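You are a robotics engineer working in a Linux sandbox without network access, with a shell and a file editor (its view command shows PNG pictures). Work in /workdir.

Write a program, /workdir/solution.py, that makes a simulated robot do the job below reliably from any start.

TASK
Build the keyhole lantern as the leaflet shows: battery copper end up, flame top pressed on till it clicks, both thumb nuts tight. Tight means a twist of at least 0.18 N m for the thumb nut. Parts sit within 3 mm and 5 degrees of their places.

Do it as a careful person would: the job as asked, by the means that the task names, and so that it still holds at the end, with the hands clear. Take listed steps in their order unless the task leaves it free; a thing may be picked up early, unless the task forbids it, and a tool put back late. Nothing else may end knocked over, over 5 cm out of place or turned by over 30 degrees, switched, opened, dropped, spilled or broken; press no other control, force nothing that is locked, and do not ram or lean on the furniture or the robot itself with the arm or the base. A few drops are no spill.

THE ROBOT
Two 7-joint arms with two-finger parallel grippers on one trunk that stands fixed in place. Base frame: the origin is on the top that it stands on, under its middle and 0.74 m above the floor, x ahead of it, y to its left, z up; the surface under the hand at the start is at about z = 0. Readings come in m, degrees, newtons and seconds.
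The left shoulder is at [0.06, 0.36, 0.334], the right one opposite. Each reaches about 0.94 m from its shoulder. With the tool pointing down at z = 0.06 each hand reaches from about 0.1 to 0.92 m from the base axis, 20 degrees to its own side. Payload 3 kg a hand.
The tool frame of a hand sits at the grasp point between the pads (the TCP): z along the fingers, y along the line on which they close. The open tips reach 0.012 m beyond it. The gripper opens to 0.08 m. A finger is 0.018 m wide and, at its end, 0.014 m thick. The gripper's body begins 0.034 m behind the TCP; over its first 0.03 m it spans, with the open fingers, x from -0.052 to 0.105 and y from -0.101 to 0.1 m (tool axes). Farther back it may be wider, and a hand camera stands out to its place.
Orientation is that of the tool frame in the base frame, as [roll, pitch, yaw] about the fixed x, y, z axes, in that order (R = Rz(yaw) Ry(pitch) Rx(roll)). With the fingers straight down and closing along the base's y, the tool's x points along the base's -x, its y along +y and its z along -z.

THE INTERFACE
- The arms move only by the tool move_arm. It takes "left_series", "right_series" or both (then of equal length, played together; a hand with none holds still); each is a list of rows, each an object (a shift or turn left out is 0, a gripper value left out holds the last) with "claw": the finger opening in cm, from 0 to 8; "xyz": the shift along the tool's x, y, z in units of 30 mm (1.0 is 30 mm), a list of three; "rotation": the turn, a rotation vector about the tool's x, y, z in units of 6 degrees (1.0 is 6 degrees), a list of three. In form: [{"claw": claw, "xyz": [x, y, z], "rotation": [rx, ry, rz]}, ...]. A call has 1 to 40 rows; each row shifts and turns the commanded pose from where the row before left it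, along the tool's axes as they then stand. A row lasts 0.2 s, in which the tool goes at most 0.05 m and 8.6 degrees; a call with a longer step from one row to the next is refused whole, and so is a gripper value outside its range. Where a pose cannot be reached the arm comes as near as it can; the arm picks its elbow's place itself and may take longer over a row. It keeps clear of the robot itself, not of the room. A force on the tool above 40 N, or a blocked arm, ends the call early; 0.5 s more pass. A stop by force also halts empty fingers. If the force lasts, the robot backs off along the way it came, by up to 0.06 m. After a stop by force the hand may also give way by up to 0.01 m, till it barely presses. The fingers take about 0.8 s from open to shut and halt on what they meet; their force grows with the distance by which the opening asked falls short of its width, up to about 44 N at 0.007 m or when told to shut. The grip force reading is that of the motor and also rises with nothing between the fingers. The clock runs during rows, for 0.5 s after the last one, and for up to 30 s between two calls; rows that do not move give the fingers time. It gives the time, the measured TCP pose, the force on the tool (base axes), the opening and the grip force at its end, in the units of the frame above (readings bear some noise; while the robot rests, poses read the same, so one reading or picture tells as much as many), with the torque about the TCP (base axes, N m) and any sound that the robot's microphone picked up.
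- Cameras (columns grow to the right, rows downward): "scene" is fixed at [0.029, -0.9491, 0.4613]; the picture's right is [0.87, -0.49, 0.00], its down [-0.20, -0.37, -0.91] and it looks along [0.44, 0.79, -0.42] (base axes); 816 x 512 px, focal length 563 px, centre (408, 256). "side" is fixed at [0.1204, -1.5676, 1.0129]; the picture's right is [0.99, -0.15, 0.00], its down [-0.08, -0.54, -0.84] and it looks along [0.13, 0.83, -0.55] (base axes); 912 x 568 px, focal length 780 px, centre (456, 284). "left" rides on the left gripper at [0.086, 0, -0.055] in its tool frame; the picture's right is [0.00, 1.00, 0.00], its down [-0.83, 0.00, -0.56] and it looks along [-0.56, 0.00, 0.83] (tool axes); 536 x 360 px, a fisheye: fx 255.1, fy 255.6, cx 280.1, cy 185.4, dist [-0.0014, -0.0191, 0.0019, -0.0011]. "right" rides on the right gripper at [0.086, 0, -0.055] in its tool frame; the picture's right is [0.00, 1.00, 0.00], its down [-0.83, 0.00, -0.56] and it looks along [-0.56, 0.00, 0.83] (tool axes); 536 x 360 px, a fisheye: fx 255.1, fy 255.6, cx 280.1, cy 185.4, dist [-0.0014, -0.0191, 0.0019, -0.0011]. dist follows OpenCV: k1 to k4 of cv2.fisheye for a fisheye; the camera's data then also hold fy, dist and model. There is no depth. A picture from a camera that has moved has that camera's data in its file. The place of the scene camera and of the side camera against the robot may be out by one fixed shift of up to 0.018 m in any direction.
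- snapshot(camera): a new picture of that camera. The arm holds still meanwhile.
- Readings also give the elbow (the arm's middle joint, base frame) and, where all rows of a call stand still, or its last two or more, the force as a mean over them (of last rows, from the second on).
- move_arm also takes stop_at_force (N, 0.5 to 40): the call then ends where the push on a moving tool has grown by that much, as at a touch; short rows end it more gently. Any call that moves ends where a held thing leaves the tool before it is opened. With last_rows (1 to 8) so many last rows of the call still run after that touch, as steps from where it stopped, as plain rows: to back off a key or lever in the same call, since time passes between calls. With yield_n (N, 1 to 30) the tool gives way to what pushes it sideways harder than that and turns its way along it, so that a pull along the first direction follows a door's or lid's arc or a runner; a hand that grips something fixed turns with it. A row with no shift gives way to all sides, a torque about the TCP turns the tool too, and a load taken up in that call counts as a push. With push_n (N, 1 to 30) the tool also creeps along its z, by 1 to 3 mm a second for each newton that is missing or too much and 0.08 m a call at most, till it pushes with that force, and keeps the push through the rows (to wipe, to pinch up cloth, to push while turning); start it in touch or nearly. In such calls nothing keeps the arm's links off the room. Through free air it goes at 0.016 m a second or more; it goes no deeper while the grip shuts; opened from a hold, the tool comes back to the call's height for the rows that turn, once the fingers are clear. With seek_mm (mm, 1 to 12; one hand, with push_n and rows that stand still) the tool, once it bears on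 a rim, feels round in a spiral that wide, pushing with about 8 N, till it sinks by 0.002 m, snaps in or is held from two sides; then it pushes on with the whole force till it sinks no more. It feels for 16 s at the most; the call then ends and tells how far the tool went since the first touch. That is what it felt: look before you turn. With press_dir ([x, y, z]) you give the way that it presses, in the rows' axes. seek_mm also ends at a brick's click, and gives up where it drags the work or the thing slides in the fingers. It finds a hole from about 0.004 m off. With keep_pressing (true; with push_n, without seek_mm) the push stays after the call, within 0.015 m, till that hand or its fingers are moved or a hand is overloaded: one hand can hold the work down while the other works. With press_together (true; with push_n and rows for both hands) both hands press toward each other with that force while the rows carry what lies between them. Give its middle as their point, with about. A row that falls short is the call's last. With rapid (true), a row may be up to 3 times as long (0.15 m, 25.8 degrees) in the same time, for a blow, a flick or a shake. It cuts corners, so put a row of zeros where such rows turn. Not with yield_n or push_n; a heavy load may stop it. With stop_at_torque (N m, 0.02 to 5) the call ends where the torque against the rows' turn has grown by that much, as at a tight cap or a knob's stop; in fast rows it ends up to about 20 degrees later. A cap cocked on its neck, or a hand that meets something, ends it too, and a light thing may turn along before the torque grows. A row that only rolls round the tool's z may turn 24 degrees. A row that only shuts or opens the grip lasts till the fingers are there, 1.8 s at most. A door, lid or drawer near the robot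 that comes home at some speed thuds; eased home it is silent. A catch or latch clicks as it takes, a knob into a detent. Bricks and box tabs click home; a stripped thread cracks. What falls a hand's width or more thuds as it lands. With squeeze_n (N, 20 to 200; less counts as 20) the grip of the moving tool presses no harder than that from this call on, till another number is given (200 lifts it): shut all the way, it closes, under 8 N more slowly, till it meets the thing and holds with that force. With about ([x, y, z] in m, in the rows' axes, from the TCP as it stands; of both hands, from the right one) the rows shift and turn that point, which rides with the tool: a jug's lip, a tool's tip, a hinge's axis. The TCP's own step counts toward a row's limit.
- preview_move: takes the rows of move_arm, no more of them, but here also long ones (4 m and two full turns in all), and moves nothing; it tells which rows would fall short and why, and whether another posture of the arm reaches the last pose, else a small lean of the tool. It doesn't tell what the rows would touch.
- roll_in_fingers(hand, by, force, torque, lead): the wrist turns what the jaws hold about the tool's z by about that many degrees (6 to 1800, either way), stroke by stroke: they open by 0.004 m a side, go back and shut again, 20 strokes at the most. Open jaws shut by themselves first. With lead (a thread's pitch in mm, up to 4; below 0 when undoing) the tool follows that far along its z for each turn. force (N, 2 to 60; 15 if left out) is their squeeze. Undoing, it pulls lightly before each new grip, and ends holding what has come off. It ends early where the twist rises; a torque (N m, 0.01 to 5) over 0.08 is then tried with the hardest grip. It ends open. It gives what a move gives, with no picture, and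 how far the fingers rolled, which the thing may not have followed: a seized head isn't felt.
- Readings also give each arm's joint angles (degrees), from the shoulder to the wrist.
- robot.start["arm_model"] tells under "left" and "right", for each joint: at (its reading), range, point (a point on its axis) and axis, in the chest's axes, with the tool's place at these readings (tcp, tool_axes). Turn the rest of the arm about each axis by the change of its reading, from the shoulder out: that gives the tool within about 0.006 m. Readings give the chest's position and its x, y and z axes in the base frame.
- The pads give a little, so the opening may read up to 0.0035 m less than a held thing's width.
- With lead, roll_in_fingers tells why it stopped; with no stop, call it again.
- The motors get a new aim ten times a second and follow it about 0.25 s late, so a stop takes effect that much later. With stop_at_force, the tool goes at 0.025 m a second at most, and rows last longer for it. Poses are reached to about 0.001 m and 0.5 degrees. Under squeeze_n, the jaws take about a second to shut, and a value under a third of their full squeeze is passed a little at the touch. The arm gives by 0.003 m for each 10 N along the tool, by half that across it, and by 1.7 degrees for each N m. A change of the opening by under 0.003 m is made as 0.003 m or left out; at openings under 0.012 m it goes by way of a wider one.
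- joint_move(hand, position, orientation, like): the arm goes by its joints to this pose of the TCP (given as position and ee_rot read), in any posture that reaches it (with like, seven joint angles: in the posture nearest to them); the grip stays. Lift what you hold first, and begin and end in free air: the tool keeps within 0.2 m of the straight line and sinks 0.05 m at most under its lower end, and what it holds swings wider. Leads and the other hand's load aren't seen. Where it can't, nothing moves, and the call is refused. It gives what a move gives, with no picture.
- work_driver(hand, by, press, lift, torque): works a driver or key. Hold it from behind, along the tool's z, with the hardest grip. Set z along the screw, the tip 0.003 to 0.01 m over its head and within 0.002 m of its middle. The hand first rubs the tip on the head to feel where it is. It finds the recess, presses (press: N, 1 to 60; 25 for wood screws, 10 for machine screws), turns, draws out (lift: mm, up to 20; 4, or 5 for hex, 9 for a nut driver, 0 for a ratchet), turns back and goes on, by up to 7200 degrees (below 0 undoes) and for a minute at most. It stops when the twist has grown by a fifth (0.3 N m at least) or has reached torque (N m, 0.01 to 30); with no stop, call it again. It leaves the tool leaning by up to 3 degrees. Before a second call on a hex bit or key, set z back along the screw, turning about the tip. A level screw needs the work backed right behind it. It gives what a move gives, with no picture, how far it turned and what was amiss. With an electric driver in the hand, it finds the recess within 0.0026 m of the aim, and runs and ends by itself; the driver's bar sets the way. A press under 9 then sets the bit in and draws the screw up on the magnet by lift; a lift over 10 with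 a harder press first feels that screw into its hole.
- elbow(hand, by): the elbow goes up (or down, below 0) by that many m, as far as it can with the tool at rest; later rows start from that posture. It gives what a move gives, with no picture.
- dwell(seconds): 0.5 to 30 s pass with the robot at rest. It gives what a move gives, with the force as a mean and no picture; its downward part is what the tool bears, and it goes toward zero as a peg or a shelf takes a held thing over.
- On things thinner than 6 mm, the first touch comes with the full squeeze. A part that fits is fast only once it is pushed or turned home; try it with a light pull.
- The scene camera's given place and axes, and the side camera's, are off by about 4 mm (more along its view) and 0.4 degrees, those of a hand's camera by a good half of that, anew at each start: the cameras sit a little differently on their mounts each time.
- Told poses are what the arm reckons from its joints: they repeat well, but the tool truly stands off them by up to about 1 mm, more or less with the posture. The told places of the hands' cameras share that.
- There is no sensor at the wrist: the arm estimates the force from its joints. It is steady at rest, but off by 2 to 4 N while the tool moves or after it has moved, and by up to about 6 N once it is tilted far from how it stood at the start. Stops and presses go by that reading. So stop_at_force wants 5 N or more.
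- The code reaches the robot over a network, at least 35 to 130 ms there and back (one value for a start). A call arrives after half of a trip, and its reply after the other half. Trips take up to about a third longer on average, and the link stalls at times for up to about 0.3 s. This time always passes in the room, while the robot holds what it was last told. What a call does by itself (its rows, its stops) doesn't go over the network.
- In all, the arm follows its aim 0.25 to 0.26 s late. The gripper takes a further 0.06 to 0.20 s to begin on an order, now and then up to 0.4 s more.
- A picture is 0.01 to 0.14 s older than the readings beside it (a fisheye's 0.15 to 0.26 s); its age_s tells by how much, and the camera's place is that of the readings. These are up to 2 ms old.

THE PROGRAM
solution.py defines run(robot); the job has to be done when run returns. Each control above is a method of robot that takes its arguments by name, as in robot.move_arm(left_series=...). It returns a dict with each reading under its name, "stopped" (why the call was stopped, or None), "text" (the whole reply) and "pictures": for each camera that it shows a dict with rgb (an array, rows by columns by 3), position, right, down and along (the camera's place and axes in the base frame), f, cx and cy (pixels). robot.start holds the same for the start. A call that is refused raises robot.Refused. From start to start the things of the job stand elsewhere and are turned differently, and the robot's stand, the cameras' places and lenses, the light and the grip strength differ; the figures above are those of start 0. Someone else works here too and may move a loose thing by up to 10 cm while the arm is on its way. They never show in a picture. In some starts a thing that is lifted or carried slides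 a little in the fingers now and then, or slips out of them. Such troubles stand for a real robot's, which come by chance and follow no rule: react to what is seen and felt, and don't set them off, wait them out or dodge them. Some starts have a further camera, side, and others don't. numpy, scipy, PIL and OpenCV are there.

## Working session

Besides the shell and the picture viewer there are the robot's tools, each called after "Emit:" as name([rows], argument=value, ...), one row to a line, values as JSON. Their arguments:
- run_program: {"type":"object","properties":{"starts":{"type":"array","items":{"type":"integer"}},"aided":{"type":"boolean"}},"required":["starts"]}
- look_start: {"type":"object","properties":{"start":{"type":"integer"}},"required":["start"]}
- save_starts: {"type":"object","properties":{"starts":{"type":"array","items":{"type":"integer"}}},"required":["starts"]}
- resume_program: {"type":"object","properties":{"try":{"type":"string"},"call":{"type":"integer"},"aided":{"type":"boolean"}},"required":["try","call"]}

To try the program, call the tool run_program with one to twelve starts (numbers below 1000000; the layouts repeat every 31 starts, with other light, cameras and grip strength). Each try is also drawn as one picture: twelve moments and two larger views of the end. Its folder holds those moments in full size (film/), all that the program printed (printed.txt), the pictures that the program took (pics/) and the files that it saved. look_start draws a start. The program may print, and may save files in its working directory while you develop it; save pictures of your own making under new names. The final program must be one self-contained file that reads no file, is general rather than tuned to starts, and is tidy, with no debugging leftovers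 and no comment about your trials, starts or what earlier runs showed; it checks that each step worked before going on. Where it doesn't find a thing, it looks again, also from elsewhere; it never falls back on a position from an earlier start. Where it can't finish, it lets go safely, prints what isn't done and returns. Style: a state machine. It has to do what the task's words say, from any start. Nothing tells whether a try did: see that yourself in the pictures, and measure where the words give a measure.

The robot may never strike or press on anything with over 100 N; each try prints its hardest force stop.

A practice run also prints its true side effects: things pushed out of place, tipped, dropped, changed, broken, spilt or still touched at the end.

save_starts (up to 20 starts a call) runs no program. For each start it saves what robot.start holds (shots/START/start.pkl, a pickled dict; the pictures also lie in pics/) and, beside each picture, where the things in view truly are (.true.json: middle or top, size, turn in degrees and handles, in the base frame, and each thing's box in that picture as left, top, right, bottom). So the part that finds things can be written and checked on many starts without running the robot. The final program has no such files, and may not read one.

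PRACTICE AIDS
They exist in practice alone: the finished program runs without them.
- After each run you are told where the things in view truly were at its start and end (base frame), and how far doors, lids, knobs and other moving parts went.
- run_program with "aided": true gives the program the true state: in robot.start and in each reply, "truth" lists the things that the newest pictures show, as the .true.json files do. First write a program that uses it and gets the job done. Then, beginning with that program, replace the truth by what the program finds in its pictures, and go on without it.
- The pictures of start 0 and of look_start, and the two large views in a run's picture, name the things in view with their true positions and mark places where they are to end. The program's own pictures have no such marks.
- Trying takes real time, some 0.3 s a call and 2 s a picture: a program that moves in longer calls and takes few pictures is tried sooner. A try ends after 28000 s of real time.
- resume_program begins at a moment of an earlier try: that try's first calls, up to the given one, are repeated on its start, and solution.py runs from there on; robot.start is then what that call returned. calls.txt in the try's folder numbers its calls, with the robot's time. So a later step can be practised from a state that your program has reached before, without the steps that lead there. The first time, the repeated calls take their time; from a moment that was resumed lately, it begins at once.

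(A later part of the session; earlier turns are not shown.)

```bash
cd /workdir; cp dev/final_053.py solution.py; grep -n "stopped" src/*.py | cut -c1-200; grep -E "^\[[0-9]+ [0-9]+s\] (CHOOSE|PLAN|INSERT|SEAT|PRESS|[A-Z]+)" runs/054_start83/log.txt | cut -c1-60 | paste -sd'|' | cut -c1-7000
```

```text
src/40_arms.py:169:            if reply['stopped'] or distance(self.aim, self.tool) > 4 * MM or angle_between(self.aim, self.tool) > 2:
src/40_arms.py:178:        """Goes straight from pose to pose, and must not be stopped."""
src/40_arms.py:179:        if stopped := self.play(self.way(targets), **options)['stopped']:
src/40_arms.py:180:            raise Trouble(stopped)
src/40_arms.py:188:        return bool(reply['stopped'])
src/40_arms.py:201:        if reply['stopped']:
src/40_arms.py:202:            raise Trouble(reply['stopped'])
src/40_arms.py:210:        if stopped := self.play([self.aim @ turn('z', angle) for angle in angles], opening, **options)['stopped']:
src/40_arms.py:211:            raise Trouble(stopped)
src/40_arms.py:217:        return 'torque asked' in (reply['stopped'] or '')
[0 0s] WITHDRAW |[2 4s] SURVEY |[42 54s] CHOOSE |[42 54s] APPROACH dish|[48 92s] GRASP dish|[55 101s] CARRY dish|[58 106s] ALIGN dish|[62 112s] INSERT dish|[63 114s] RELEASE dish|[65 118s] SETTLE dish|[68 121s] CHOOSE dish|[68 121s] APPROACH dish|[74 140s] GRASP dish|[81 150s] CARRY dish|[84 155s] ALIGN dish|[92 164s] INSERT dish|[93 165s] RELEASE dish|[95 168s] CHECK dish|[98 171s] CHOOSE dish|[98 171s] APPROACH candle body|[108 201s] GRASP candle body|[115 211s] CARRY candle body|[117 214s] ALIGN candle body|[125 223s] INSERT candle body|[126 225s] RELEASE candle body|[128 228s] CHECK candle body|[131 231s] CHOOSE candle body|[131 231s] APPROACH battery|[137 248s] GRASP battery|[144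 257s] CARRY battery|[146 260s] ALIGN battery|[154 269s] INSERT battery|[155 271s] RELEASE battery|[157 274s] CHECK battery|[160 277s] CHOOSE battery|[160 277s] APPROACH flame top|[169 295s] GRASP flame top|[176 305s] CARRY flame top|[178 307s] ALIGN flame top|[186 316s] INSERT flame top|[187 318s] PRESS flame top|[188 321s] RELEASE flame top|[190 324s] CHECK flame top|[193 327s] CHOOSE flame top|[193 327s] APPROACH amber tube|[205 350s] GRASP amber tube|[212 359s] CARRY amber tube|[214 365s] ALIGN amber tube|[222 376s] INSERT amber tube|[223 378s] RELEASE amber tube|[225 380s] CHECK amber tube|[228 384s] CHOOSE amber tube|[228 384s] APPROACH handle|[238 402s] GRASP handle|[245 412s] CARRY handle|[248 416s] ALIGN handle|[252 422s] INSERT handle|[253 425s] RELEASE handle|[255 429s] SETTLE handle|[258 432s] CHOOSE handle|[258 432s] APPROACH post|[266 445s] GRASP post|[273 454s] CARRY post|[275 458s] ALIGN post|[283 466s] INSERT post|[284 469s] RELEASE post|[286 471s] CHECK post|[289 474s] CHOOSE post|[289 474s] APPROACH post|[295 486s] GRASP post|[302 496s] CARRY post|[304 498s] ALIGN post|[312 507s] INSERT post|[313 510s] RELEASE post|[315 511s] CHECK post|[318 515s] CHOOSE post|[318 515s] APPROACH post|[324 523s] GRASP post|[331 532s] CARRY post|[333 534s] ALIGN post|[341 543s] INSERT post|[342 545s] RELEASE post|[344 547s] CHECK post|[347 551s] CHOOSE post|[347 551s] APPROACH post|[353 558s] GRASP post|[360 566s] CARRY post|[362 572s] ALIGN post|[370 580s] INSERT post|[371 583s] RELEASE post|[373 585s] CHECK post|[376 588s] CHOOSE post|[376 588s] APPROACH panel|[386 607s] GRASP panel|[393 616s] CARRY panel|[395 618s] ALIGN panel|[403 626s] INSERT panel|[404 633s] RELEASE panel|[406 635s] CHECK panel|[409 638s] CHOOSE panel|[409 638s] APPROACH panel|[415 646s] GRASP panel|[422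 654s] CARRY panel|[424 657s] ALIGN panel|[432 665s] INSERT panel|[433 671s] RELEASE panel|[435 673s] CHECK panel|[438 676s] CHOOSE panel|[438 676s] APPROACH panel|[444 684s] GRASP panel|[451 692s] CARRY panel|[453 696s] ALIGN panel|[461 704s] INSERT panel|[462 711s] RELEASE panel|[464 713s] CHECK panel|[467 716s] CHOOSE panel|[467 716s] APPROACH panel|[473 722s] GRASP panel|[480 731s] CARRY panel|[482 734s] ALIGN panel|[490 742s] INSERT panel|[491 747s] RELEASE panel|[493 749s] CHECK panel|[496 752s] CHOOSE panel|[496 752s] APPROACH roof|[502 762s] GRASP roof|[509 772s] CARRY roof|[511 776s] ALIGN roof|[517 783s] INSERT roof|[518 787s] RELEASE roof|[520 789s] CHECK roof|[523 792s] CHOOSE roof|[523 792s] APPROACH handle|[529 800s] GRASP handle|[536 809s] CARRY handle|[538 811s] ALIGN handle|[546 820s] INSERT handle|[547 822s] RELEASE handle|[549 824s] CHECK handle|[552 826s] CHOOSE handle|[552 826s] APPROACH thumb nut|[558 839s] GRASP thumb nut|[565 849s] CARRY thumb nut|[567 853s] ALIGN thumb nut|[575 861s] ENGAGE thumb nut|[577 865s] TUG thumb nut|[584 871s] SCREW thumb nut|[627 952s] RELEASE thumb nut|[629 955s] CHECK thumb nut|[632 958s] CHOOSE thumb nut|[632 958s] APPROACH thumb nut|[643 981s] GRASP thumb nut|[650 990s] CARRY thumb nut|[652 994s] ALIGN thumb nut|[660 1001s] ENGAGE thumb nut|[662 1005s] TUG thumb nut|[669 1011s] SCREW thumb nut|[727 1124s] TIGHTEN thumb nut|[729 1132s] SCREW thumb nut|[739 1152s] TIGHTEN thumb nut|[741 1165s] RELEASE thumb nut|[743 1167s] CHECK thumb nut|[746 1170s] CHOOSE thumb nut|[746 1170s] REVISIT thumb nut|[755 1186s] SCREW thumb nut|[774 1220s] TIGHTEN thumb nut|[776 1236s] SCREW thumb nut|[785 1257s] TIGHTEN thumb nut|[787 1271s] RELEASE thumb nut|[789 1274s] CHECK thumb nut|[792 1276s] CHOOSE thumb nut|[792 1276s] FINISH thumb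 nut
```

```bash
cd /workdir && sed -n 1,420p src/40_arms.py | sed -n '/^class Link/,$p' | head -260
```

```text
class Link:
    """The line to the robot, and its latest readings."""

    def __init__(self, robot):
        self.robot = robot
        self.readings = robot.start
        self.sounds = ''

    def call(self, control, **arguments):
        try:
            reply = getattr(self.robot, control)(**arguments)
        except self.robot.Refused as refusal:
            raise Refusal(f'{control} was refused: {refusal}') from None
        self.readings = {**self.readings, **reply}
        self.sounds += str(reply.get('heard') or '')
        return reply


class Arm:
    """One arm with its hand and camera. Its aim is the pose last commanded, which the rows build on."""

    def __init__(self, link, side):
        self.link, self.side = link, side
        start = link.readings
        chest = pose(start['chest position'], np.array(start['chest axes'], float).T)
        self.chain = Chain(start['arm_model'][side], chest)
        self.camera = Camera()
        self.aim = self.tool
        self.outward = np.sign(self.chain.shoulder[1])
        self.berth = shift(0.15, 0.78 * self.outward, 0.38) @ hand_down(30 * self.outward)
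        self.berth_posture = self.chain.postures(self.berth[None])[0][0]
        self.barred = []
        self.lens_places = []

    def is_barred(self, tool):
        """Whether the pose is much like one that the arm has failed to get to."""
        return any(distance(tool, other) < 0.02 and angle_between(tool, other) < 14 for other in self.barred)

    def reading(self, name):
        return np.array(self.link.readings[f'{self.side}_{name}'], float)

    @property
    def tool(self):
        return pose(self.reading('position'), Rotation.from_euler('xyz', self.reading('ee_rot'), degrees=True).as_matrix())

    @property
    def joints(self):
        return self.reading('joint angles')

    @property
    def opening(self):
        return float(self.reading('width'))

    def rows(self, poses):
        twists = [twist_between(before, after) for before, after in zip([self.aim, *poses], poses)]
        return [{'xyz': (twist[:3] / 0.03).tolist(), 'rotation': (np.degrees(twist[3:]) / 6).tolist()} for twist in twists]

    def play(self, poses, opening=None, **options):
        """Runs through the poses and returns the last reply; a stop ends the run."""
        for first in range(0, len(poses), 40):
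            batch = poses[first:first + 40]
            rows = self.rows(batch)
            if opening is not None:
                rows[0]['claw'] = min(opening, OPEN) * 100
            reply = self.link.call('move_arm', **{f'{self.side}_series': rows}, **options)
            self.aim = batch[-1]
            if reply['stopped'] or distance(self.aim, self.tool) > 4 * MM or angle_between(self.aim, self.tool) > 2:
                self.aim = self.tool
                break
        return reply

    def way(self, targets):
        return [between for pair in zip([self.aim, *targets], targets) for between in glide(*pair)]

    def move(self, *targets, **options):
        """Goes straight from pose to pose, and must not be stopped."""
        if stopped := self.play(self.way(targets), **options)['stopped']:
            raise Trouble(stopped)

    def feel(self, target, force=10, pace=5 * MM):
        """Feels its way straight to the target, and tells whether it met something."""
        reply = self.play(glide(self.aim, target, pace), stop_at_force=force)
        if 'leant' in reply['text']:
            self.barred.append(target)
            raise Trouble(f'the {self.side} arm touched something')
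        return bool(reply['stopped'])

    def can_play(self, targets):
        """Whether the robot says that it can go straight from pose to pose."""
        poses = self.way(targets)
        sparse = poses[::-1][::int(np.ceil(len(poses) / 40))][::-1]
        return 'fall short' not in self.link.call('preview_move', **{f'{self.side}_series': self.rows(sparse)})['text']

    def swing(self, target, like):
        """Goes to the pose by the joints, in the posture nearest to the given one."""
        reply = self.link.call('joint_move', hand=self.side, position=target[:3, 3].tolist(), like=like.tolist(),
                               orientation=Rotation.from_matrix(target[:3, :3]).as_euler('xyz', degrees=True).tolist())
        self.aim = target if distance(target, self.tool) < 4 * MM else self.tool
        if reply['stopped']:
            raise Trouble(reply['stopped'])

    def grip(self, opening, **options):
        return self.play([self.aim], opening, **options)

    def roll(self, degrees, opening, **options):
        """Sets the fingers, and then turns the hand about them."""
        angles = np.linspace(0, degrees, 2 + int(abs(degrees) / 21))
        if stopped := self.play([self.aim @ turn('z', angle) for angle in angles], opening, **options)['stopped']:
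            raise Trouble(stopped)

    def wrench(self, degrees, force, torque, pitch):
        """Turns what lies between the fingers, and tells whether it stood fast against the torque."""
        reply = self.link.call('roll_in_fingers', hand=self.side, by=degrees, force=force, torque=torque, lead=pitch)
        self.aim = self.tool
        return 'torque asked' in (reply['stopped'] or '')

    def look(self):
        self.link.call('dwell', seconds=0.5)
        picture = self.link.call('snapshot', camera=self.side)['pictures'][self.side]
        self.lens_places.append(inverse(self.tool) @ told_pose(picture))
        return View(picture, self.camera, told_pose(picture) @ inverse(mean_pose(self.lens_places)), self.opening)
```

```bash
cd /workdir && grep -n "\.play(\|\.feel(\|\.grip(\|\.wrench(" src/*.py | cut -c1-190; python3 - <<'E'
import re
def load(r):
    L=[l.split() for l in open(f'runs/{r}/calls.txt')]
    out=[];t=0
    for l in L:
        out.append((int(l[0]),float(l[1]),float(l[1])-t,l[3])); t=float(l[1])
    return out
for r in ('053_start83','054_start83'):
    print(r)
    s=''
    for n,t,d,c in load(r):
        if c in('dwell',): continue
        if c=='snapshot': s+='.'; continue
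        if c=='preview_move': s+='p'; continue
        s+=f" {'' if n%10>1 else '#%d:'%n}{'J' if c=='joint_move' else 'R' if c.startswith('roll') else ''}{d:.1f}"
    print(s)
E
```

```text
src/40_arms.py:179:        if stopped := self.play(self.way(targets), **options)['stopped']:
src/40_arms.py:184:        reply = self.play(glide(self.aim, target, pace), stop_at_force=force)
src/40_arms.py:205:        return self.play([self.aim], opening, **options)
src/40_arms.py:210:        if stopped := self.play([self.aim @ turn('z', angle) for angle in angles], opening, **options)['stopped']:
src/70_builder.py:142:            arm.grip(OPEN)
src/70_builder.py:196:        arm.grip(plan.opening(6))
src/70_builder.py:218:            if arm.feel(drawn_up(part.pose @ plan.reach, height * MM)) and distance(arm.tool, part.pose @ plan.reach) > 2 * MM:
src/70_builder.py:224:        arm.grip(0)
src/70_builder.py:233:            arm.feel(part.pose @ inverse(plan.grip), 15)
src/70_builder.py:298:        met = arm.feel(self.tool_at(depth + 3 * BRINK))
src/70_builder.py:301:        if met or arm.feel(self.tool_at(depth + BRINK)):
src/70_builder.py:312:        arm.feel(self.tool_at(short or -2 * MM), 8, 2 * MM if goal.depth < 30 else 4 * MM)
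src/70_builder.py:328:        arm.feel(self.tool_at(depth + BRINK))
src/70_builder.py:334:            arm.play([arm.aim] * 10, push_n=push, press_dir=(arm.aim[:3, :3].T @ -UP).tolist())
src/70_builder.py:346:        arm.feel(self.tool_at(height), 12, 0.7 * MM)
src/70_builder.py:365:        arm.grip(plan.opening(2.5))
src/70_builder.py:378:        if arm.feel(self.tool_at(plan.goal.short(self.tool_at(0.0)))):
src/70_builder.py:417:        if arm.wrench(50, NUT_SQUEEZE, TIGHT, PITCH):
src/70_builder.py:431:        arm.play([eased], plan.opening(4), squeeze_n=200)
src/70_builder.py:497:        arm.grip(0)
src/70_builder.py:498:        arm.feel(raised(tool, -6 * MM), 18, 2 * MM)
src/70_builder.py:501:        arm.grip(plan.opening(4))
src/70_builder.py:514:            plan.arm.feel(raised(plan.arm.aim, -tip_height(plan.arm.aim)))
src/70_builder.py:516:            plan.arm.grip(max(plan.arm.opening, plan.opening(4)), squeeze_n=200)
053_start83
 #1:1.9 2.4 J2.2 J2.4 0.8 J1.3. J1.5. J2.2 J2.2 J1.5. J1.8. #20:J2.4. J3.4 J2.8 0.8 J2.2. J1.5. J2.3 J2.2 J1.4. J1.8. #40:J2.6. 31.0 J2.7p 2.2. 1.4 #50:2.1. 1.0 1.4 2.4 J2.7 J2.4p 2.2. 2.0 3.0 1.3 1.9. 2.6 15.0 #70:J3.0p 2.2. 1.5 2.1. 1.1 #80:1.9 #81:2.5 J2.8 J2.5p 1.9. 2.3 1.2. 2.4 1.6 1.3 1.0. 2.1 15.5 #100:J2.3 #101:J2.5 J2.5 J3.0 J2.9p 2.0. 1.4 #110:2.1. 1.0 1.7 2.3 J3.7p 1.9. #121:1.7 1.2. 1.9 1.8 1.0 1.0. #131:2.0 6.9 J6.8p 1.9. 1.2 2.2. 1.0 1.2 2.3 J2.6p 1.8. #150:1.6 #151:1.1. 1.8 2.3 1.5 1.0. #160:1.8 #161:5.3 J2.6 J2.6 J2.1 J2.0p 2.1. #170:1.6 #171:2.1. 1.0 1.6 2.6 J2.4p 1.8. 1.8 1.2. 1.9 2.4 2.5 2.0 #190:0.9. 1.8 3.6 J1.9 J2.5 J2.8 J2.0 J1.8 #200:J2.5 #201:J1.8p 2.1. 1.8 2.2. #210:1.0 #211:1.5 2.4 J5.8p 1.6. 1.8 3.8. 2.0 1.6 1.0. 2.0 1.5 0.9. 2.1 1.1 1.0. 2.0 1.8 1.0 #240:1.0. 2.1 4.0 J2.6 J2.7 J2.5 J2.5 J1.8p #251:1.9. 1.0 2.2.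 1.1 1.1 #260:2.4 #261:J2.5p 2.1. 1.6 3.0 1.3 1.7. 2.2 3.7 J2.5 J1.9 J2.7p 2.0. #281:1.0 2.2. 1.0 1.2 2.1 J3.6p #290:1.9. 1.8 1.2. 1.8 2.8 1.0 #300:0.9. 2.1 3.5 J5.9p 1.9. #310:1.4 #311:2.2. 1.7 0.9 2.2 J2.1p 2.0. 1.8 1.2. 2.0 2.5 1.3 1.0. 2.3 4.5 J1.9p 2.0. 0.8 #340:2.2. 1.0 1.0 2.2 J2.0p 2.2. #351:1.7 1.2. 1.8 2.5 1.3 1.0. #361:2.3 1.9 J2.4p 2.0. 0.8 2.2. 1.0 1.2 2.3 J5.1p 2.0. #380:2.0 #381:1.1. 2.1 2.7 1.0 1.2. #390:2.2 #391:2.7 J2.7 J2.8 J2.6 J2.4 J2.7p 2.0. #401:1.0 2.2. 1.1 1.1 2.4 J2.3p #410:1.1. 1.7 0.9. 2.0 7.2 0.9 #420:1.0. 2.0 1.8 J2.7p 1.9. #430:1.0 #431:2.3. 1.1 0.9 2.5 J2.9p 1.2. 1.8 1.0. 2.0 5.8 1.4 1.0. 1.9 1.6 J2.9p 2.0. 1.0 #460:2.2. 1.0 1.0 2.5 J3.2p 1.1. #471:1.6 1.0. 1.8 7.2 1.0 0.9. #481:2.0 1.3 J1.6p 2.0. 1.0 2.2. 1.0 1.0 2.4 J3.2p 1.1. #500:1.6 #501:0.9. 1.8 5.7 1.5 1.0. #510:1.9 #511:1.6 J4.8p 2.1. 1.0 2.1. #521:1.0 1.7 2.5 J4.7p 1.4. 2.3 #530:1.1 #531:1.0 3.8 0.8 1.0. 1.1 1.3 J3.5p #541:2.0. 1.1 2.1. 1.0 1.1 #550:2.4 #551:J2.7p 1.0. 1.7 1.2. #560:2.0 #561:2.5 1.3 1.0. 1.1 5.0 J4.4p #570:2.2. 1.4 2.3. 1.0 1.0 2.5 #580:J4.3p 1.0. 1.6 1.2. 1.8 #590:1.9 #591:2.2 0.8. 1.6 1.8. 3.6 #600:2.0 #601:2.0 0.7 2.0 2.1 1.9 2.0 2.0 1.9 2.0 #610:2.2 #611:0.7 2.1 2.0 1.9 2.0 0.8 1.9 2.0 2.7 #620:2.7 #621:0.8 2.0 1.9 2.0 1.9 2.5 2.0 2.1 2.4 #630:2.0 #631:1.9 2.2 2.0 0.8 2.2 2.4 2.0 2.0 2.9 #640:2.7 #641:1.2 1.0. 2.5 3.7 J2.5 J2.5 J2.6 #650:J1.9 #651:J2.5 J1.7p 2.9. 1.5 2.1. #661:1.0 1.1 2.4 J3.2p 0.9. 1.5 #670:1.2. 1.7 2.0 2.2 0.8. 1.6 #680:0.9. 3.6 2.0 2.4 2.1 2.4 2.0 2.7 #690:0.8 #691:2.0 1.9 2.0 2.0 1.9 2.0 0.8 1.9 2.4 #700:2.1 #701:2.4 1.9 2.0 2.0 2.4 2.1 2.4 2.2 2.6 #710:2.1 #711:2.4 2.0 2.8 2.1 3.1 2.1 2.0 0.8 2.1 #720:2.0 #721:0.7 2.0 2.4 2.2 2.9 2.1 2.0 0.7 2.3 #730:2.0 #731:0.8 1.9 2.0 2.2 1.9 2.0 2.2 2.3 2.4 #740:1.4 #741:R11.5 0.9 1.0. 1.7 J2.8 J2.9 J2.8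 #750:J2.6p 1.0. 2.1 2.2 2.2 1.9 0.8 #760:2.1 #761:2.4 0.8 2.0 1.9 2.0 2.4 1.9 2.2 2.1 #770:2.3 #771:0.8 2.0 2.3 1.4 R12.2 0.9 1.0. #780:1.3 #781:J2.6 J2.7
054_start83
 #1:1.9 2.4 J2.2 J2.4 0.8 J1.3. J1.5. J2.2 J2.1 J1.5. J1.9. #20:J2.4. J3.5 J2.8 0.7 J2.3. J1.5. J2.2 J2.1 J1.4. J1.8. #40:J2.4. 31.0 J2.7p 2.2. 1.3 #50:2.2. 1.0 1.5 2.5 J2.7 J2.4p 2.2. 1.7 3.0 1.2 2.0. 2.5 12.4 #70:J2.9p 2.1. 1.2 2.1. 1.1 #80:1.6 #81:2.6 J2.6 J2.4p 1.9. 1.7 1.2. 1.9 1.6 1.3 1.0. 2.0 13.8 #100:J2.2 #101:J2.5 J2.6 J3.1 J2.9p 2.1. 1.2 #110:2.2. 1.0 1.7 2.5 J3.6p 2.0. #121:1.6 1.2. 1.8 1.8 1.5 1.0. #131:2.2 6.7 J6.8p 2.0. 1.3 2.2. 1.0 1.1 2.4 J3.8p 1.7. #150:1.5 #151:1.2. 1.7 2.4 1.2 1.0. #160:2.4 #161:5.3 J2.6 J2.6 J2.1 J2.0p 2.2. #170:1.5 #171:2.2. 1.1 1.1 2.6 J2.4p 1.8. 1.7 1.2. 1.8 2.6 2.5 2.5 #190:1.0. 1.8 3.4 J2.6 J1.8 J3.5 J2.1 J1.9 #200:J2.0 #201:J1.7p 2.2. 1.1 2.2. #210:1.0 #211:1.7 2.3 J5.8p 1.6. 1.8 3.7. 1.9 1.9 1.2 1.0. 2.1 3.2 #230:J2.6 #231:J2.7 J2.7 J2.4 J2.0p 2.0. 1.1 #240:2.2. 1.2 1.1 2.4 J2.0 J2.9p 3.0. 1.6 3.2 1.3 1.9. 2.3 3.5 #260:J2.0 #261:J2.0 J2.7p 2.0. 1.0 2.2. #271:1.0 1.2 2.1 J3.6p 1.9. 1.6 #280:1.1. 1.7 2.6 1.3 0.9. 2.1 #290:3.2 #291:J5.8p 2.0. 1.1 2.2. #300:1.6 #301:1.1 2.2 J2.0p 2.0. 1.7 1.1. 1.8 2.8 1.0 0.9. 2.0 3.8 #320:J1.9p 2.0. 0.8 2.2. 1.0 #330:1.0 #331:2.2 J2.0p 2.1. 1.4 1.2. #341:1.7 2.7 1.0 0.9. 2.3 1.7 J2.4p #351:1.9. 0.9 2.1. 1.0 1.1 #360:2.2 #361:J5.0p 1.9. 1.6 1.2. #370:1.8 #371:2.8 1.0 1.0. 2.2 1.7 J2.8 J2.8 #380:J2.5 #381:J2.5 J2.7p 1.9. 1.2 2.2. #391:1.0 1.2 2.4 J2.3p 1.2. 1.5 #400:0.9. 1.7 7.1 1.3 1.0. 2.0 #410:1.7 #411:J2.5p 2.0. 1.0 2.2. #420:1.0 #421:1.0 2.3 J2.9p 1.2. 1.5 1.0. 1.7 5.8 1.5 1.0. 2.0 1.5 #440:J2.8p 2.0. 1.0 2.2. 1.0 #450:1.2 #451:2.3 J3.2p 1.2. 1.6 0.9. #461:1.7 7.2 1.3 1.0. 1.9 1.2 J1.7p #471:2.0. 1.0 2.2. 1.0 1.0 #480:2.3 #481:J3.3p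 1.1. 1.5 1.0. #490:1.7 #491:5.8 1.0 1.0. 1.9 1.6 J4.8p #500:2.1. 1.1 2.1. 1.0 1.6 2.5 #510:J4.7p 1.3. 2.2 1.2 0.9 3.8 1.3 #520:0.9. 1.1 1.3 J3.5p 2.0. #530:1.2 #531:2.2. 1.0 1.2 2.4 J2.7p 1.0. 1.8 1.2. 2.0 2.6 1.3 0.9. 1.0 5.2 J4.4p 2.2. 1.4 #560:2.2. 1.0 1.2 2.6 J4.2p 0.9. #571:1.5 1.2. 1.8 2.1 2.3 0.8. #581:1.7 1.0. 3.7 2.1 1.9 2.0 2.0 #590:2.1 #591:2.0 2.0 1.9 2.0 2.0 0.7 2.2 2.0 1.9 #600:2.0 #601:2.0 2.2 0.7 2.0 1.9 2.0 2.2 0.7 2.1 #610:2.0 #611:0.7 2.0 2.2 0.7 2.1 2.1 2.0 2.3 0.7 #620:2.0 #621:1.9 2.1 2.0 2.2 1.9 2.1 1.9 1.3 1.0. 2.5 3.7 J3.1 J2.4 J2.6 J2.5 J1.9 J2.5p #641:2.9. 1.4 2.2. 1.0 1.2 #650:2.4 #651:J3.2p 1.0. 1.6 1.2. #660:1.7 #661:1.8 2.2 0.7. 1.6 1.4. #670:3.7 #671:1.9 1.8 0.8 1.9 2.4 2.2 1.9 0.8 2.0 #680:1.9 #681:0.8 1.9 2.4 2.0 2.6 0.8 1.9 1.8 2.0 #690:1.9 #691:2.0 2.0 2.1 2.2 0.7 2.2 2.4 2.0 2.4 #700:2.1 #701:2.2 1.9 1.8 2.0 2.4 2.1 2.0 2.0 1.9 #710:0.8 #711:2.0 1.9 0.8 2.2 2.4 1.9 2.0 2.0 1.9 #720:2.0 #721:2.0 2.2 1.9 2.2 1.9 2.2 2.2 1.4 R7.2 #730:2.8 #731:2.0 2.1 0.8 2.2 1.9 2.0 2.0 1.9 2.0 #740:1.4 #741:R11.8 1.0 0.9. 2.0 J2.9 J2.8 J3.5 #750:J2.7p 0.9. 2.0 2.3 2.0 1.9 0.8 #760:2.2 #761:1.9 2.0 2.0 0.7 2.0 2.1 0.7 2.0 2.4 #770:2.2 #771:2.0 0.7 2.0 2.0 1.3 R14.9 3.0 2.0 2.3 #780:2.2 #781:2.4 2.0 2.1 2.0 2.4 1.3 R12.8 1.0 1.7. 1.1 J2.5 J2.5
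```

```bash
cd /workdir && sed -n 255,345p src/70_builder.py; sed -n 212,245p runs/053_start83/calls.txt | paste -sd'|'; ls runs/053_start83/pics | grep png | sed -n 40,75p | paste -sd' '; cat > solution.py <<'E'
def run(robot):
    s = robot.start
    print(s.get('stopped'), s.get('left_ft_force'), s.get('right_ft_force'), s.get('left_position'), s.get('right_position'), s.get('left_ee_rot'), s.get('right_ee_rot'))
E
```

```text
        """The tool pose that holds the part this high above its seat, and turned by the yaw."""
        plan = self.plan
        seat = self.world.seat(plan.goal) if plan.goal in self.steps else plan.seat
        twin = min(plan.goal.poses(seat), key=lambda twin: angle_between(twin, plan.place.tool @ plan.grip))
        return inverse(self.offset) @ raised(twin, height) @ turn('z', yaw) @ inverse(plan.grip)

    def holding(self):
        """Whether the fingers are shut on something as wide as the part."""
        arm, (least, most) = self.plan.arm, self.plan.widths
        return arm.reading('finger_force') > 8 and least - 3.5 < arm.opening / MM < most + 1.5

    def sight(self):
        """Measures how the part lies in the fingers and where the hand stands against the lantern."""
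        plan, arm, part, world = self.plan, self.plan.arm, self.plan.part, self.world
        view = arm.look()
        if not self.holding():
            raise Trouble(f'the {part.kind.name} has slipped out of the fingers')
        if plan.misses:
            plan.grip = creep(part.shape, plan.grip, [self.views[-1], view], world.things) @ plan.grip
            dbg('   crept', tw(creep(part.shape, plan.grip, [self.views[-1], view], world.things))[::2])
        plan.grip, self.views = seen_grip(part.shape, plan.grip, view, world.things), [view]
        part.pose = view.tool @ plan.grip
        dbg('   sighted', truth_of(part))
        if plan.goal.depth:
            self.register(view, [*world.things, part], [world.built[guide] for guide in plan.goal.guides])

    def register(self, view, scene, loose):
        """Finds the hand's offset from the things in view; the loose ones may have moved within their play."""
        play = spread((0.4, 0.4, 0.2), (0.2, 0.2, 0.5))
        unknowns = [Unknown(view, 'drift', spread(1.0, 0.1)), *(resting(thing, play) for thing in loose)]
        told = view.pose
        fit(self.world.lantern if self.plan.goal in self.steps else self.world.loose, [view], scene, unknowns, (4, 3, 2))
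        self.offset = view.pose @ inverse(told)
        dbg('   drift', np.round((self.offset @ view.tool - view.tool)[:3, 3] * 1000, 2), tw(view.drift)[3:], [np.round(u.twist * [1000, 1000, 1000, 57, 57, 57], 1) for u in unknowns[1:]])

    def align(self):
        plan, arm, goal = self.plan, self.plan.arm, self.plan.goal
        depth = goal.depth * MM
        arm.move(plan.place.knee, self.tool_at(depth + goal.hover * MM) @ shift(-goal.aside * MM))
        self.sight()
        arm.move(self.tool_at(depth + goal.hover * MM))
        if not depth:
            return State.INSERT
        met = arm.feel(self.tool_at(depth + 3 * BRINK))
        if not met and not goal.aside:
            self.sight()
        if met or arm.feel(self.tool_at(depth + BRINK)):
            raise Trouble(f'the {plan.part.kind.name} met something above its seat')
        return State.ENGAGE if goal.twist else State.INSERT

    def height_left(self):
        return self.plan.arm.tool[2, 3] - self.tool_at(0.0)[2, 3]

    def insert(self):
        arm, goal = self.plan.arm, self.plan.goal
        self.link.sounds = ''
        short = goal.short(self.tool_at(0.0))
        arm.feel(self.tool_at(short or -2 * MM), 8, 2 * MM if goal.depth < 30 else 4 * MM)
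        dbg('   inserted', self.plan.misses, round(self.height_left() * 1000, 1), round(short * 1000, 1), tw(inverse(self.tool_at(0.0)) @ arm.tool), probe(self))
        if self.height_left() > short + goal.slack * MM:
            return State.RETRY
        return State.PRESS if goal.kind is FLAME and goal in self.steps else State.RELEASE

    def retry(self):
        """Lifts a part that has missed its fit, sights it anew and tries a little to one side."""
        plan, arm, depth = self.plan, self.plan.arm, self.plan.goal.depth * MM
        if plan.misses == len(FEELERS):
            raise Trouble(f'the {plan.goal.name} does not go in')
        aside = pad_frame(arm.tool)[:2, :2] @ FEELERS[plan.misses] * MM
        plan.misses += 1
        arm.move(raised(arm.aim, depth + 4 * BRINK - self.height_left()), self.tool_at(depth + 4 * BRINK))
        self.sight()
        self.offset = self.offset @ shift(*aside)
        arm.feel(self.tool_at(depth + BRINK))
        return State.ENGAGE if plan.goal.twist else State.INSERT

    def press(self):
        arm = self.plan.arm
        for push in (24, 30, 30):
            arm.play([arm.aim] * 10, push_n=push, press_dir=(arm.aim[:3, :3].T @ -UP).tolist())
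            dbg('   pressed', push, round(self.height_left() * 1000, 1), arm.reading('ft_force'), self.link.sounds)
            arm.aim = arm.tool
            if 'snap' in self.link.sounds or 'click' in self.link.sounds:
                self.fastened.add(self.plan.goal)
                return State.RELEASE
        raise Trouble('the flame top does not click')

    def engage(self):
        """Sets the nut on the tip of its rod and starts it."""
        plan, arm, goal = self.plan, self.plan.arm, self.plan.goal
        height = (goal.depth - 1.2) * MM
212 364.4 s move_arm|213 370.2 s joint_move|214 370.2 s preview_move|215 371.8 s move_arm|216 372.9 s dwell|217 372.9 s snapshot|218 374.7 s move_arm|219 378.5 s move_arm|220 379.6 s dwell|221 379.6 s snapshot|222 381.6 s move_arm|223 383.2 s move_arm|224 384.2 s move_arm|225 385.3 s dwell|226 385.3 s snapshot|227 387.3 s move_arm|228 388.8 s move_arm|229 389.7 s move_arm|230 390.8 s dwell|231 390.8 s snapshot|232 392.9 s move_arm|233 394.0 s move_arm|234 395.0 s move_arm|235 396.1 s dwell|236 396.1 s snapshot|237 398.1 s move_arm|238 399.9 s move_arm|239 400.9 s move_arm|240 401.9 s move_arm|241 402.9 s dwell|242 403.0 s snapshot|243 405.1 s move_arm|244 409.1 s move_arm|245 411.7 s joint_move
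240_left.png 249_left.png 253_left.png 258_left.png 264_left.png 269_left.png 275_left.png 287_right.png 291_right.png 300_right.png 306_right.png 316_left.png 320_left.png 328_left.png 332_left.png 339_left.png 346_left.png 350_left.png 359_left.png 363_left.png 369_left.png 377_left.png 381_left.png 389_left.png 393_left.png 400_left.png 407_left.png 411_left.png 419_left.png 424_left.png 430_left.png 442_right.png 446_right.png 454_right.png 458_right.png 464_right.png
```

Emit:
resume_program(try="053_start83", call=223, aided=true)

```text
start 83: the program ran to its end; ended at 383 s after 0 calls; force stops 0; side effects: ln shade is still touched; picture: runs/055_start83/film.png
truly, at the start (base frame, m): grooved post middle [0.369, 0.437, 0.084], turned -94.0 degrees; lantern panel middle [0.336, 0.301, 0.072], turned -94.0 degrees; grooved post middle [0.449, 0.431, 0.084], turned -94.0 degrees; lantern panel middle [0.377, 0.297, 0.072], turned -94.0 degrees; grooved post middle [0.365, 0.378, 0.084], turned -94.0 degrees; lantern panel middle [0.419, 0.294, 0.072], turned -94.0 degrees; grooved post middle [0.444, 0.371, 0.084], turned -94.0 degrees; lantern panel middle [0.461, 0.291, 0.072], turned -94.0 degrees; candle dish middle [0.068, 0.125, 0.008], turned 170.0 degrees; candle body middle [0.124, 0.022, 0.021], turned -111.0 degrees; battery middle [0.118, -0.14, 0.025], turned 114.0 degrees; amber tube middle [0.229, -0.115, 0.049], turned -67.0 degrees; lantern roof middle [0.401, -0.135, 0.015], turned -94.0 degrees; lantern handle middle [0.422, 0.076, 0.027], turned 107.0 degrees; flame top middle [0.398, -0.286, 0.02], turned -36.0 degrees; thumb nut middle [0.344, -0.36, 0.009], turned -76.0 degrees
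truly, at the end (base frame, m): grooved post middle [0.369, 0.437, 0.084], turned -94.0 degrees; lantern panel middle [0.336, 0.301, 0.072], turned -94.0 degrees; grooved post middle [0.449, 0.431, 0.084], turned -94.0 degrees; lantern panel middle [0.377, 0.297, 0.072], turned -94.0 degrees; grooved post middle [0.365, 0.378, 0.084], turned -94.0 degrees; lantern panel middle [0.419, 0.294, 0.072], turned -94.0 degrees; grooved post middle [0.444, 0.371, 0.084], turned -94.0 degrees; lantern panel middle [0.461, 0.291, 0.072], turned -94.0 degrees; candle dish middle [0.286, 0.103, 0.026], turned 137.0 degrees; amber tube middle [0.286, 0.104, 0.082], turned 104.0 degrees; lantern roof middle [0.401, -0.135, 0.015], turned -94.0 degrees; lantern handle middle [0.422, 0.076, 0.027], turned 107.0 degrees; flame top middle [0.285, 0.103, 0.084], turned 60.0 degrees; thumb nut middle [0.344, -0.36, 0.009], turned -76.0 degrees; thumb nut middle [0.286, -0.196, 0.009], turned -67.0 degrees; lantern base middle [0.285, 0.103, 0.089], turned -92.0 degrees
stopped in row 5 (left hand): the force on the tool changed by as much as was asked; the commanded pose now lies on the row's line, as far along as the tool got [1.0, -0.6, -0.5] [0.7, -2.1, -1.4] [0.2858, 0.1035, 0.1179] [0.1499, -0.779, 0.3799] [-179.8, 0.1, -54.2] [-179.9, 0.0, 150.0]
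```

Emit:
resume_program(try="053_start83", call=233, aided=true)

```text
start 83: the program ran to its end; ended at 394 s after 0 calls; force stops 0; side effects: ln shade is still touched; picture: runs/056_start83/film.png
truly, at the start (base frame, m): grooved post middle [0.369, 0.437, 0.084], turned -94.0 degrees; lantern panel middle [0.336, 0.301, 0.072], turned -94.0 degrees; grooved post middle [0.449, 0.431, 0.084], turned -94.0 degrees; lantern panel middle [0.377, 0.297, 0.072], turned -94.0 degrees; grooved post middle [0.365, 0.378, 0.084], turned -94.0 degrees; lantern panel middle [0.419, 0.294, 0.072], turned -94.0 degrees; grooved post middle [0.444, 0.371, 0.084], turned -94.0 degrees; lantern panel middle [0.461, 0.291, 0.072], turned -94.0 degrees; candle dish middle [0.068, 0.125, 0.008], turned 170.0 degrees; candle body middle [0.124, 0.022, 0.021], turned -111.0 degrees; battery middle [0.118, -0.14, 0.025], turned 114.0 degrees; amber tube middle [0.229, -0.115, 0.049], turned -67.0 degrees; lantern roof middle [0.401, -0.135, 0.015], turned -94.0 degrees; lantern handle middle [0.422, 0.076, 0.027], turned 107.0 degrees; flame top middle [0.398, -0.286, 0.02], turned -36.0 degrees; thumb nut middle [0.344, -0.36, 0.009], turned -76.0 degrees
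truly, at the end (base frame, m): grooved post middle [0.369, 0.437, 0.084], turned -94.0 degrees; lantern panel middle [0.336, 0.301, 0.072], turned -94.0 degrees; grooved post middle [0.449, 0.431, 0.084], turned -94.0 degrees; lantern panel middle [0.377, 0.297, 0.072], turned -94.0 degrees; grooved post middle [0.365, 0.378, 0.084], turned -94.0 degrees; lantern panel middle [0.419, 0.294, 0.072], turned -94.0 degrees; grooved post middle [0.444, 0.371, 0.084], turned -94.0 degrees; lantern panel middle [0.461, 0.291, 0.072], turned -94.0 degrees; candle dish middle [0.286, 0.103, 0.026], turned 137.0 degrees; amber tube middle [0.284, 0.106, 0.082], turned 104.0 degrees; lantern roof middle [0.401, -0.135, 0.015], turned -94.0 degrees; lantern handle middle [0.422, 0.076, 0.027], turned 107.0 degrees; thumb nut middle [0.344, -0.36, 0.009], turned -76.0 degrees; thumb nut middle [0.286, -0.196, 0.009], turned -67.0 degrees; lantern base middle [0.285, 0.103, 0.089], turned -92.0 degrees; scrap tray middle [0.226, 0.345, 0.015], turned -92.0 degrees
stopped in row 3 (left hand): the force on the tool changed by as much as was asked; the commanded pose now lies on the row's line, as far along as the tool got [1.7, -1.1, -0.4] [0.8, -2.1, -1.6] [0.2841, 0.1052, 0.118] [0.1498, -0.779, 0.3799] [-179.8, -1.0, -54.4] [-179.9, 0.0, 150.0]
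```

```bash
cd /workdir && grep -n "FEELERS\b\|^BRINK\|Step(" src/*.py | cut -c1-200; grep -c "force on the tool changed" runs/054_start83/log.txt; grep -h "stopped:" runs/051_start*/log.txt runs/049_start*/log.txt runs/054*/log.txt | sed -E 's/^\[[^]]*\] +//; s/row [0-9]+/row N/; s/\((left|right) hand\)//' | cut -c1-110 | sort | uniq -c | sort -rn | head
```

```text
src/25_kit.py:134:    dish = Step('dish', DISH, (0, 0, 18), 4)
src/25_kit.py:135:    body = Step('candle body', BODY, (0, 0, 22), 6, guides=(dish,))
src/25_kit.py:136:    battery = Step('battery', BATTERY, (0, 0, 26), 38, guides=(body,), floor=66, slack=12)
src/25_kit.py:137:    flame = Step('flame top', FLAME, (0, 0, 64), 13, guides=(body,), slack=6)
src/25_kit.py:138:    tube = Step('amber tube', TUBE, (0, 0, 28), 5, guides=(dish,), hover=85)
src/25_kit.py:140:    posts = [Step(f'post {n + 1}', POST, (i * SOCKET, j * SOCKET, DECK - 14), 14, 90 * n, slack=6)
src/25_kit.py:142:    panels = [Step(f'panel {n + 1}', PANEL, (*np.add(first.place, second.place)[:2] / 2, DECK), 130, 90 * n,
src/25_kit.py:145:    roof = Step('roof', ROOF, (0, 0, 152), ROD_TOP - 152, aside=75, slack=6)
src/25_kit.py:146:    handle = Step('handle', HANDLE, (0, 0, 164), ROD_TOP - 164)
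src/25_kit.py:147:    nuts = [Step(f'thumb nut {n + 1}', NUT, (side * ROD_X, 0, 172), ROD_TOP - 172, 90 - 90 * side, floor=178, slack=1.3, twist=50)
src/60_planning.py:327:            return Step(kind.name, kind, None, RACK_DEPTH, slack=6)
src/60_planning.py:334:        return Step(kind.name, kind, None, 0, slack=15, stances=stances, bearings=bearings) if stances else None
src/70_builder.py:10:FEELERS = sorted(((1.3 * (i + j / 2), 1.13 * j) for i in range(-2, 3) for j in range(-2, 3)),
src/70_builder.py:17:BRINK = 3 * MM      # how far above its fit a part gets its last look
src/70_builder.py:321:        if plan.misses == len(FEELERS):
src/70_builder.py:323:        aside = pad_frame(arm.tool)[:2, :2] @ FEELERS[plan.misses] * MM
src/70_builder.py:511:                plan.goal = Step(kind.name, kind, None, RACK_DEPTH * racked, slack=6 if racked else 15)
7
    106 stopped: stopped in row N : the force on the tool changed by as much as was asked; the commanded pose now l
     62 stopped: stopped in row N : the force on the tool changed by as much as was asked; the commanded pose now li
     48 stopped: the twist at the wrist rose to the torque asked for
     29 stopped: stopped in row N : the force on the tool changed by as much as was asked; the commanded pose now 
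     17 stopped: stopped in row N : the held thing left the tool; the commanded pose is now the measured one
      4 stopped: stopped : the held thing left the tool; the commanded pose is now the measured one
      1 stopped: stopped in row N : the force on the tool passed its limit at 40 N (the readings are from after the
```

```bash
cd /workdir && grep -B4 -A3 "passed its limit" runs/04[2-9]_start*/log.txt runs/051_start*/log.txt | cut -c1-220 | head -60; grep -h "inserted" runs/051_start*/log.txt runs/049_start*/log.txt | awk '{print $4}' | sort | uniq -c; grep -h -E "\] RETRY" runs/051_start*/log.txt runs/049_start*/log.txt | cut -d' ' -f3- | sort | uniq -c
```

```text
runs/043_start39/log.txt-[98 181s]    held 0.68 0.66 [0.01 0.16 0.  ]
runs/043_start39/log.txt-[98 181s]    sighted 
runs/043_start39/log.txt-[98 181s]    drift [ 0.11  0.51 -0.98] [-0.03 -0.03  0.06] [array([-0. , -0. ,  0.1,  0. , -0. ,  0. ])]
runs/043_start39/log.txt-[99 183s] INSERT candle body
runs/043_start39/log.txt:[100 185s]    stopped: stopped in row 6 (left hand): the force on the tool passed its limit at 40 N (the readings are from after the 
runs/043_start39/log.txt-[100 185s]    inserted 0 0.9 0.0 [-0.32  0.09 -0.82 -0.06  1.01  0.18] 
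runs/043_start39/log.txt-[100 185s] RELEASE candle body
runs/043_start39/log.txt-[102 187s] CHECK candle body
--
runs/049_start64/log.txt-[64 110s]    drift [0.42 0.11 0.21] [ 0.05 -0.05  0.05] []
runs/049_start64/log.txt-[65 113s] INSERT dish
runs/049_start64/log.txt-[66 114s]    inserted 0 0.1 0.0 [-0.65 -0.73 -0.18  0.03  0.21 -0.05] 
runs/049_start64/log.txt-[66 114s] RELEASE dish
runs/049_start64/log.txt:[67 115s]    stopped: stopped in row 1 (right hand): the force on the tool passed its limit at 40 N (the readings are from after the
runs/049_start64/log.txt-[68 116s] CHECK dish
runs/049_start64/log.txt-[70 117s]    drift [ 0.31 -0.03  0.38] [ 0.04 -0.03  0.02] []
runs/049_start64/log.txt-[70 117s]    checked [ 0.77 -0.51  0.   -0.01 -0.02  0.  ] 0.63 
    437 0
     24 1
      3 10
      3 11
      3 12
      3 13
      3 14
      3 15
     10 2
      8 3
      6 4
      5 5
      4 6
      3 7
      3 8
      3 9
     28 RETRY amber tube
     16 RETRY battery
      3 RETRY candle body
     18 RETRY flame top
      4 RETRY handle
     12 RETRY post
      6 RETRY roof
      5 RETRY thumb nut
```

Emit:
resume_program(try="053_start83", call=238)

```text
start 83: the program ran to its end; ended at 400 s after 0 calls; force stops 0; side effects: ln shade is still touched; picture: runs/057_start83/film.png
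truly, at the start (base frame, m): grooved post middle [0.369, 0.437, 0.084], turned -94.0 degrees; lantern panel middle [0.336, 0.301, 0.072], turned -94.0 degrees; grooved post middle [0.449, 0.431, 0.084], turned -94.0 degrees; lantern panel middle [0.377, 0.297, 0.072], turned -94.0 degrees; grooved post middle [0.365, 0.378, 0.084], turned -94.0 degrees; lantern panel middle [0.419, 0.294, 0.072], turned -94.0 degrees; grooved post middle [0.444, 0.371, 0.084], turned -94.0 degrees; lantern panel middle [0.461, 0.291, 0.072], turned -94.0 degrees; candle dish middle [0.068, 0.125, 0.008], turned 170.0 degrees; candle body middle [0.124, 0.022, 0.021], turned -111.0 degrees; battery middle [0.118, -0.14, 0.025], turned 114.0 degrees; amber tube middle [0.229, -0.115, 0.049], turned -67.0 degrees; lantern roof middle [0.401, -0.135, 0.015], turned -94.0 degrees; lantern handle middle [0.422, 0.076, 0.027], turned 107.0 degrees; flame top middle [0.398, -0.286, 0.02], turned -36.0 degrees; thumb nut middle [0.344, -0.36, 0.009], turned -76.0 degrees
truly, at the end (base frame, m): grooved post middle [0.369, 0.437, 0.084], turned -94.0 degrees; lantern panel middle [0.336, 0.301, 0.072], turned -94.0 degrees; grooved post middle [0.449, 0.431, 0.084], turned -94.0 degrees; lantern panel middle [0.377, 0.297, 0.072], turned -94.0 degrees; grooved post middle [0.365, 0.378, 0.084], turned -94.0 degrees; lantern panel middle [0.419, 0.294, 0.072], turned -94.0 degrees; grooved post middle [0.444, 0.371, 0.084], turned -94.0 degrees; lantern panel middle [0.461, 0.291, 0.072], turned -94.0 degrees; candle dish middle [0.286, 0.103, 0.026], turned 137.0 degrees; amber tube middle [0.286, 0.102, 0.077], turned 104.0 degrees; lantern roof middle [0.401, -0.135, 0.015], turned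 -94.0 degrees; lantern handle middle [0.422, 0.076, 0.027], turned 107.0 degrees; thumb nut middle [0.344, -0.36, 0.009], turned -76.0 degrees; thumb nut middle [0.286, -0.196, 0.009], turned -67.0 degrees; lantern base middle [0.285, 0.103, 0.089], turned -92.0 degrees; scrap tray middle [0.226, 0.345, 0.015], turned -92.0 degrees
stopped in row 5 (left hand): the force on the tool changed by as much as was asked; the commanded pose now lies on the row's line, as far along as the tool got [0.7, -0.1, -0.7] [1.0, -2.3, -1.4] [0.2866, 0.1017, 0.113] [0.1499, -0.779, 0.3799] [180.0, -1.9, -54.4] [-179.9, 0.0, 150.0]
```

```bash
cd /workdir && grep -l "inserted 15" runs/051_start*/log.txt runs/049_start*/log.txt runs/046_start*/log.txt runs/043_start*/log.txt 2>/dev/null; for f in $(grep -l "inserted 15" runs/051_start*/log.txt runs/049_start*/log.txt); do echo $f; cat $(dirname $f)/printed.txt | cut -c1-120; done; grep -E "inserted [3-9] " runs/051_start*/log.txt runs/049_start*/log.txt runs/043_start*/log.txt| cut -c1-70
```

```text
runs/049_start103/log.txt
runs/049_start104/log.txt
runs/049_start103/log.txt
(aiming error added on purpose)
approach: the dish is not where it was
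retry: the battery does not go in
retry: the amber tube does not go in
The lantern is built.
runs/049_start104/log.txt
(aiming error added on purpose)
retry: the flame top does not go in
The lantern is built.
runs/051_start74/log.txt:[211 390s]    inserted 3 1.1 0.0 [-0.12  0.17
runs/049_start103/log.txt:[226 393s]    inserted 3 38.4 7.2 [ -0.64   
runs/049_start103/log.txt:[231 399s]    inserted 4 38.7 7.6 [ -0.11   
runs/049_start103/log.txt:[236 404s]    inserted 5 38.4 7.7 [ -0.48  -
runs/049_start103/log.txt:[241 409s]    inserted 6 38.5 7.5 [  0.34  -
runs/049_start103/log.txt:[246 414s]    inserted 7 38.3 7.4 [ -0.72   
runs/049_start103/log.txt:[251 420s]    inserted 8 39.0 8.8 [ -4.47   
runs/049_start103/log.txt:[256 425s]    inserted 9 38.1 8.7 [ -4.49  -
runs/049_start103/log.txt:[442 691s]    inserted 3 6.3 0.0 [-0.09 -0.4
runs/049_start103/log.txt:[447 696s]    inserted 4 5.8 0.0 [-0.71  0.7
runs/049_start103/log.txt:[452 702s]    inserted 5 6.3 0.0 [ 0.09 -0.9
runs/049_start103/log.txt:[457 708s]    inserted 6 6.3 0.0 [ 0.22  0.1
runs/049_start103/log.txt:[462 714s]    inserted 7 5.9 0.0 [-0.22 -0.0
runs/049_start103/log.txt:[467 720s]    inserted 8 6.2 0.0 [ 0.06  0.3
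runs/049_start103/log.txt:[472 726s]    inserted 9 6.2 0.0 [-0.47 -0.5
runs/049_start103/log.txt:[736 1110s]    inserted 3 14.1 0.0 [ -1.95  
runs/049_start103/log.txt:[741 1116s]    inserted 4 13.8 0.0 [ -2.14  
runs/049_start103/log.txt:[746 1123s]    inserted 5 -0.1 0.0 [ 0.13 -0
runs/049_start104/log.txt:[201 344s]    inserted 3 10.3 0.0 [ -0.33   
runs/049_start104/log.txt:[206 350s]    inserted 4 11.5 0.0 [  0.15  -
runs/049_start104/log.txt:[211 356s]    inserted 5 9.6 0.0 [ 0.18  0.5
runs/049_start104/log.txt:[216 362s]    inserted 6 11.0 0.0 [ -0.47  -
runs/049_start104/log.txt:[221 368s]    inserted 7 10.0 0.0 [ -0.21   
runs/049_start104/log.txt:[226 374s]    inserted 8 11.1 0.0 [  0.04  -
runs/049_start104/log.txt:[231 380s]    inserted 9 10.6 0.0 [  1.01   
runs/049_start104/log.txt:[378 589s]    inserted 3 5.7 0.0 [-0.35  0.8
runs/049_start104/log.txt:[383 595s]    inserted 4 5.7 0.0 [ 0.03 -0.5
runs/049_start104/log.txt:[388 601s]    inserted 5 5.8 0.0 [-0.5   0.6
runs/049_start104/log.txt:[393 607s]    inserted 6 0.7 0.0 [ 0.03 -0.7
runs/049_start104/log.txt:[718 1090s]    inserted 3 -0.4 0.0 [ 0.58  0
runs/049_start104/log.txt:[762 1142s]    inserted 3 11.8 0.0 [ -0.09  
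runs/049_start104/log.txt:[767 1149s]    inserted 4 0.2 0.0 [ 0.43 -0.
runs/043_start31/log.txt:[284 460s]    inserted 3 5.8 0.0 [-0.59  0.63
runs/043_start31/log.txt:[289 466s]    inserted 4 1.1 0.0 [ 0.1   0.1 
```

Emit:
resume_program(try="053_start83", call=780)

```text
start 83: the program ran to its end; ended at 1240 s after 0 calls; force stops 1, the hardest at 40 N; side effects: none; picture: runs/058_start83/film.png
truly, at the start (base frame, m): grooved post middle [0.369, 0.437, 0.084], turned -94.0 degrees; lantern panel middle [0.336, 0.301, 0.072], turned -94.0 degrees; grooved post middle [0.449, 0.431, 0.084], turned -94.0 degrees; lantern panel middle [0.377, 0.297, 0.072], turned -94.0 degrees; grooved post middle [0.365, 0.378, 0.084], turned -94.0 degrees; lantern panel middle [0.419, 0.294, 0.072], turned -94.0 degrees; grooved post middle [0.444, 0.371, 0.084], turned -94.0 degrees; lantern panel middle [0.461, 0.291, 0.072], turned -94.0 degrees; candle dish middle [0.068, 0.125, 0.008], turned 170.0 degrees; candle body middle [0.124, 0.022, 0.021], turned -111.0 degrees; battery middle [0.118, -0.14, 0.025], turned 114.0 degrees; amber tube middle [0.229, -0.115, 0.049], turned -67.0 degrees; lantern roof middle [0.401, -0.135, 0.015], turned -94.0 degrees; lantern handle middle [0.422, 0.076, 0.027], turned 107.0 degrees; flame top middle [0.398, -0.286, 0.02], turned -36.0 degrees; thumb nut middle [0.344, -0.36, 0.009], turned -76.0 degrees
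truly, at the end (base frame, m): grooved post middle [0.236, 0.058, 0.08], turned -2.0 degrees; lantern panel middle [0.284, 0.057, 0.086], turned -2.0 degrees; grooved post middle [0.33, 0.055, 0.08], turned 88.0 degrees; lantern panel middle [0.332, 0.102, 0.086], turned -92.0 degrees; grooved post middle [0.24, 0.152, 0.08], turned -92.0 degrees; lantern panel middle [0.287, 0.151, 0.086], turned -3.0 degrees; grooved post middle [0.334, 0.148, 0.08], turned 178.0 degrees; lantern panel middle [0.237, 0.106, 0.086], turned -92.0 degrees; candle dish middle [0.286, 0.104, 0.026], turned 137.0 degrees; amber tube middle [0.286, 0.103, 0.077], turned 104.0 degrees; lantern roof middle [0.286, 0.103, 0.166], turned 88.0 degrees; lantern handle middle [0.284, 0.104, 0.191], turned 88.0 degrees; thumb nut middle [0.282, 0.025, 0.18], turned 173.0 degrees; thumb nut middle [0.288, 0.181, 0.18], turned 125.0 degrees; lantern base middle [0.285, 0.103, 0.089], turned -92.0 degrees; battery block middle [0.192, -0.216, 0.01], turned -92.0 degrees
None [-1.0, -1.3, -1.3] [-0.2, -0.2, -2.6] [0.15, 0.78, 0.3803] [0.2822, 0.0253, 0.2596] [179.9, 0.1, -150.2] [179.9, -0.2, -91.8]
```

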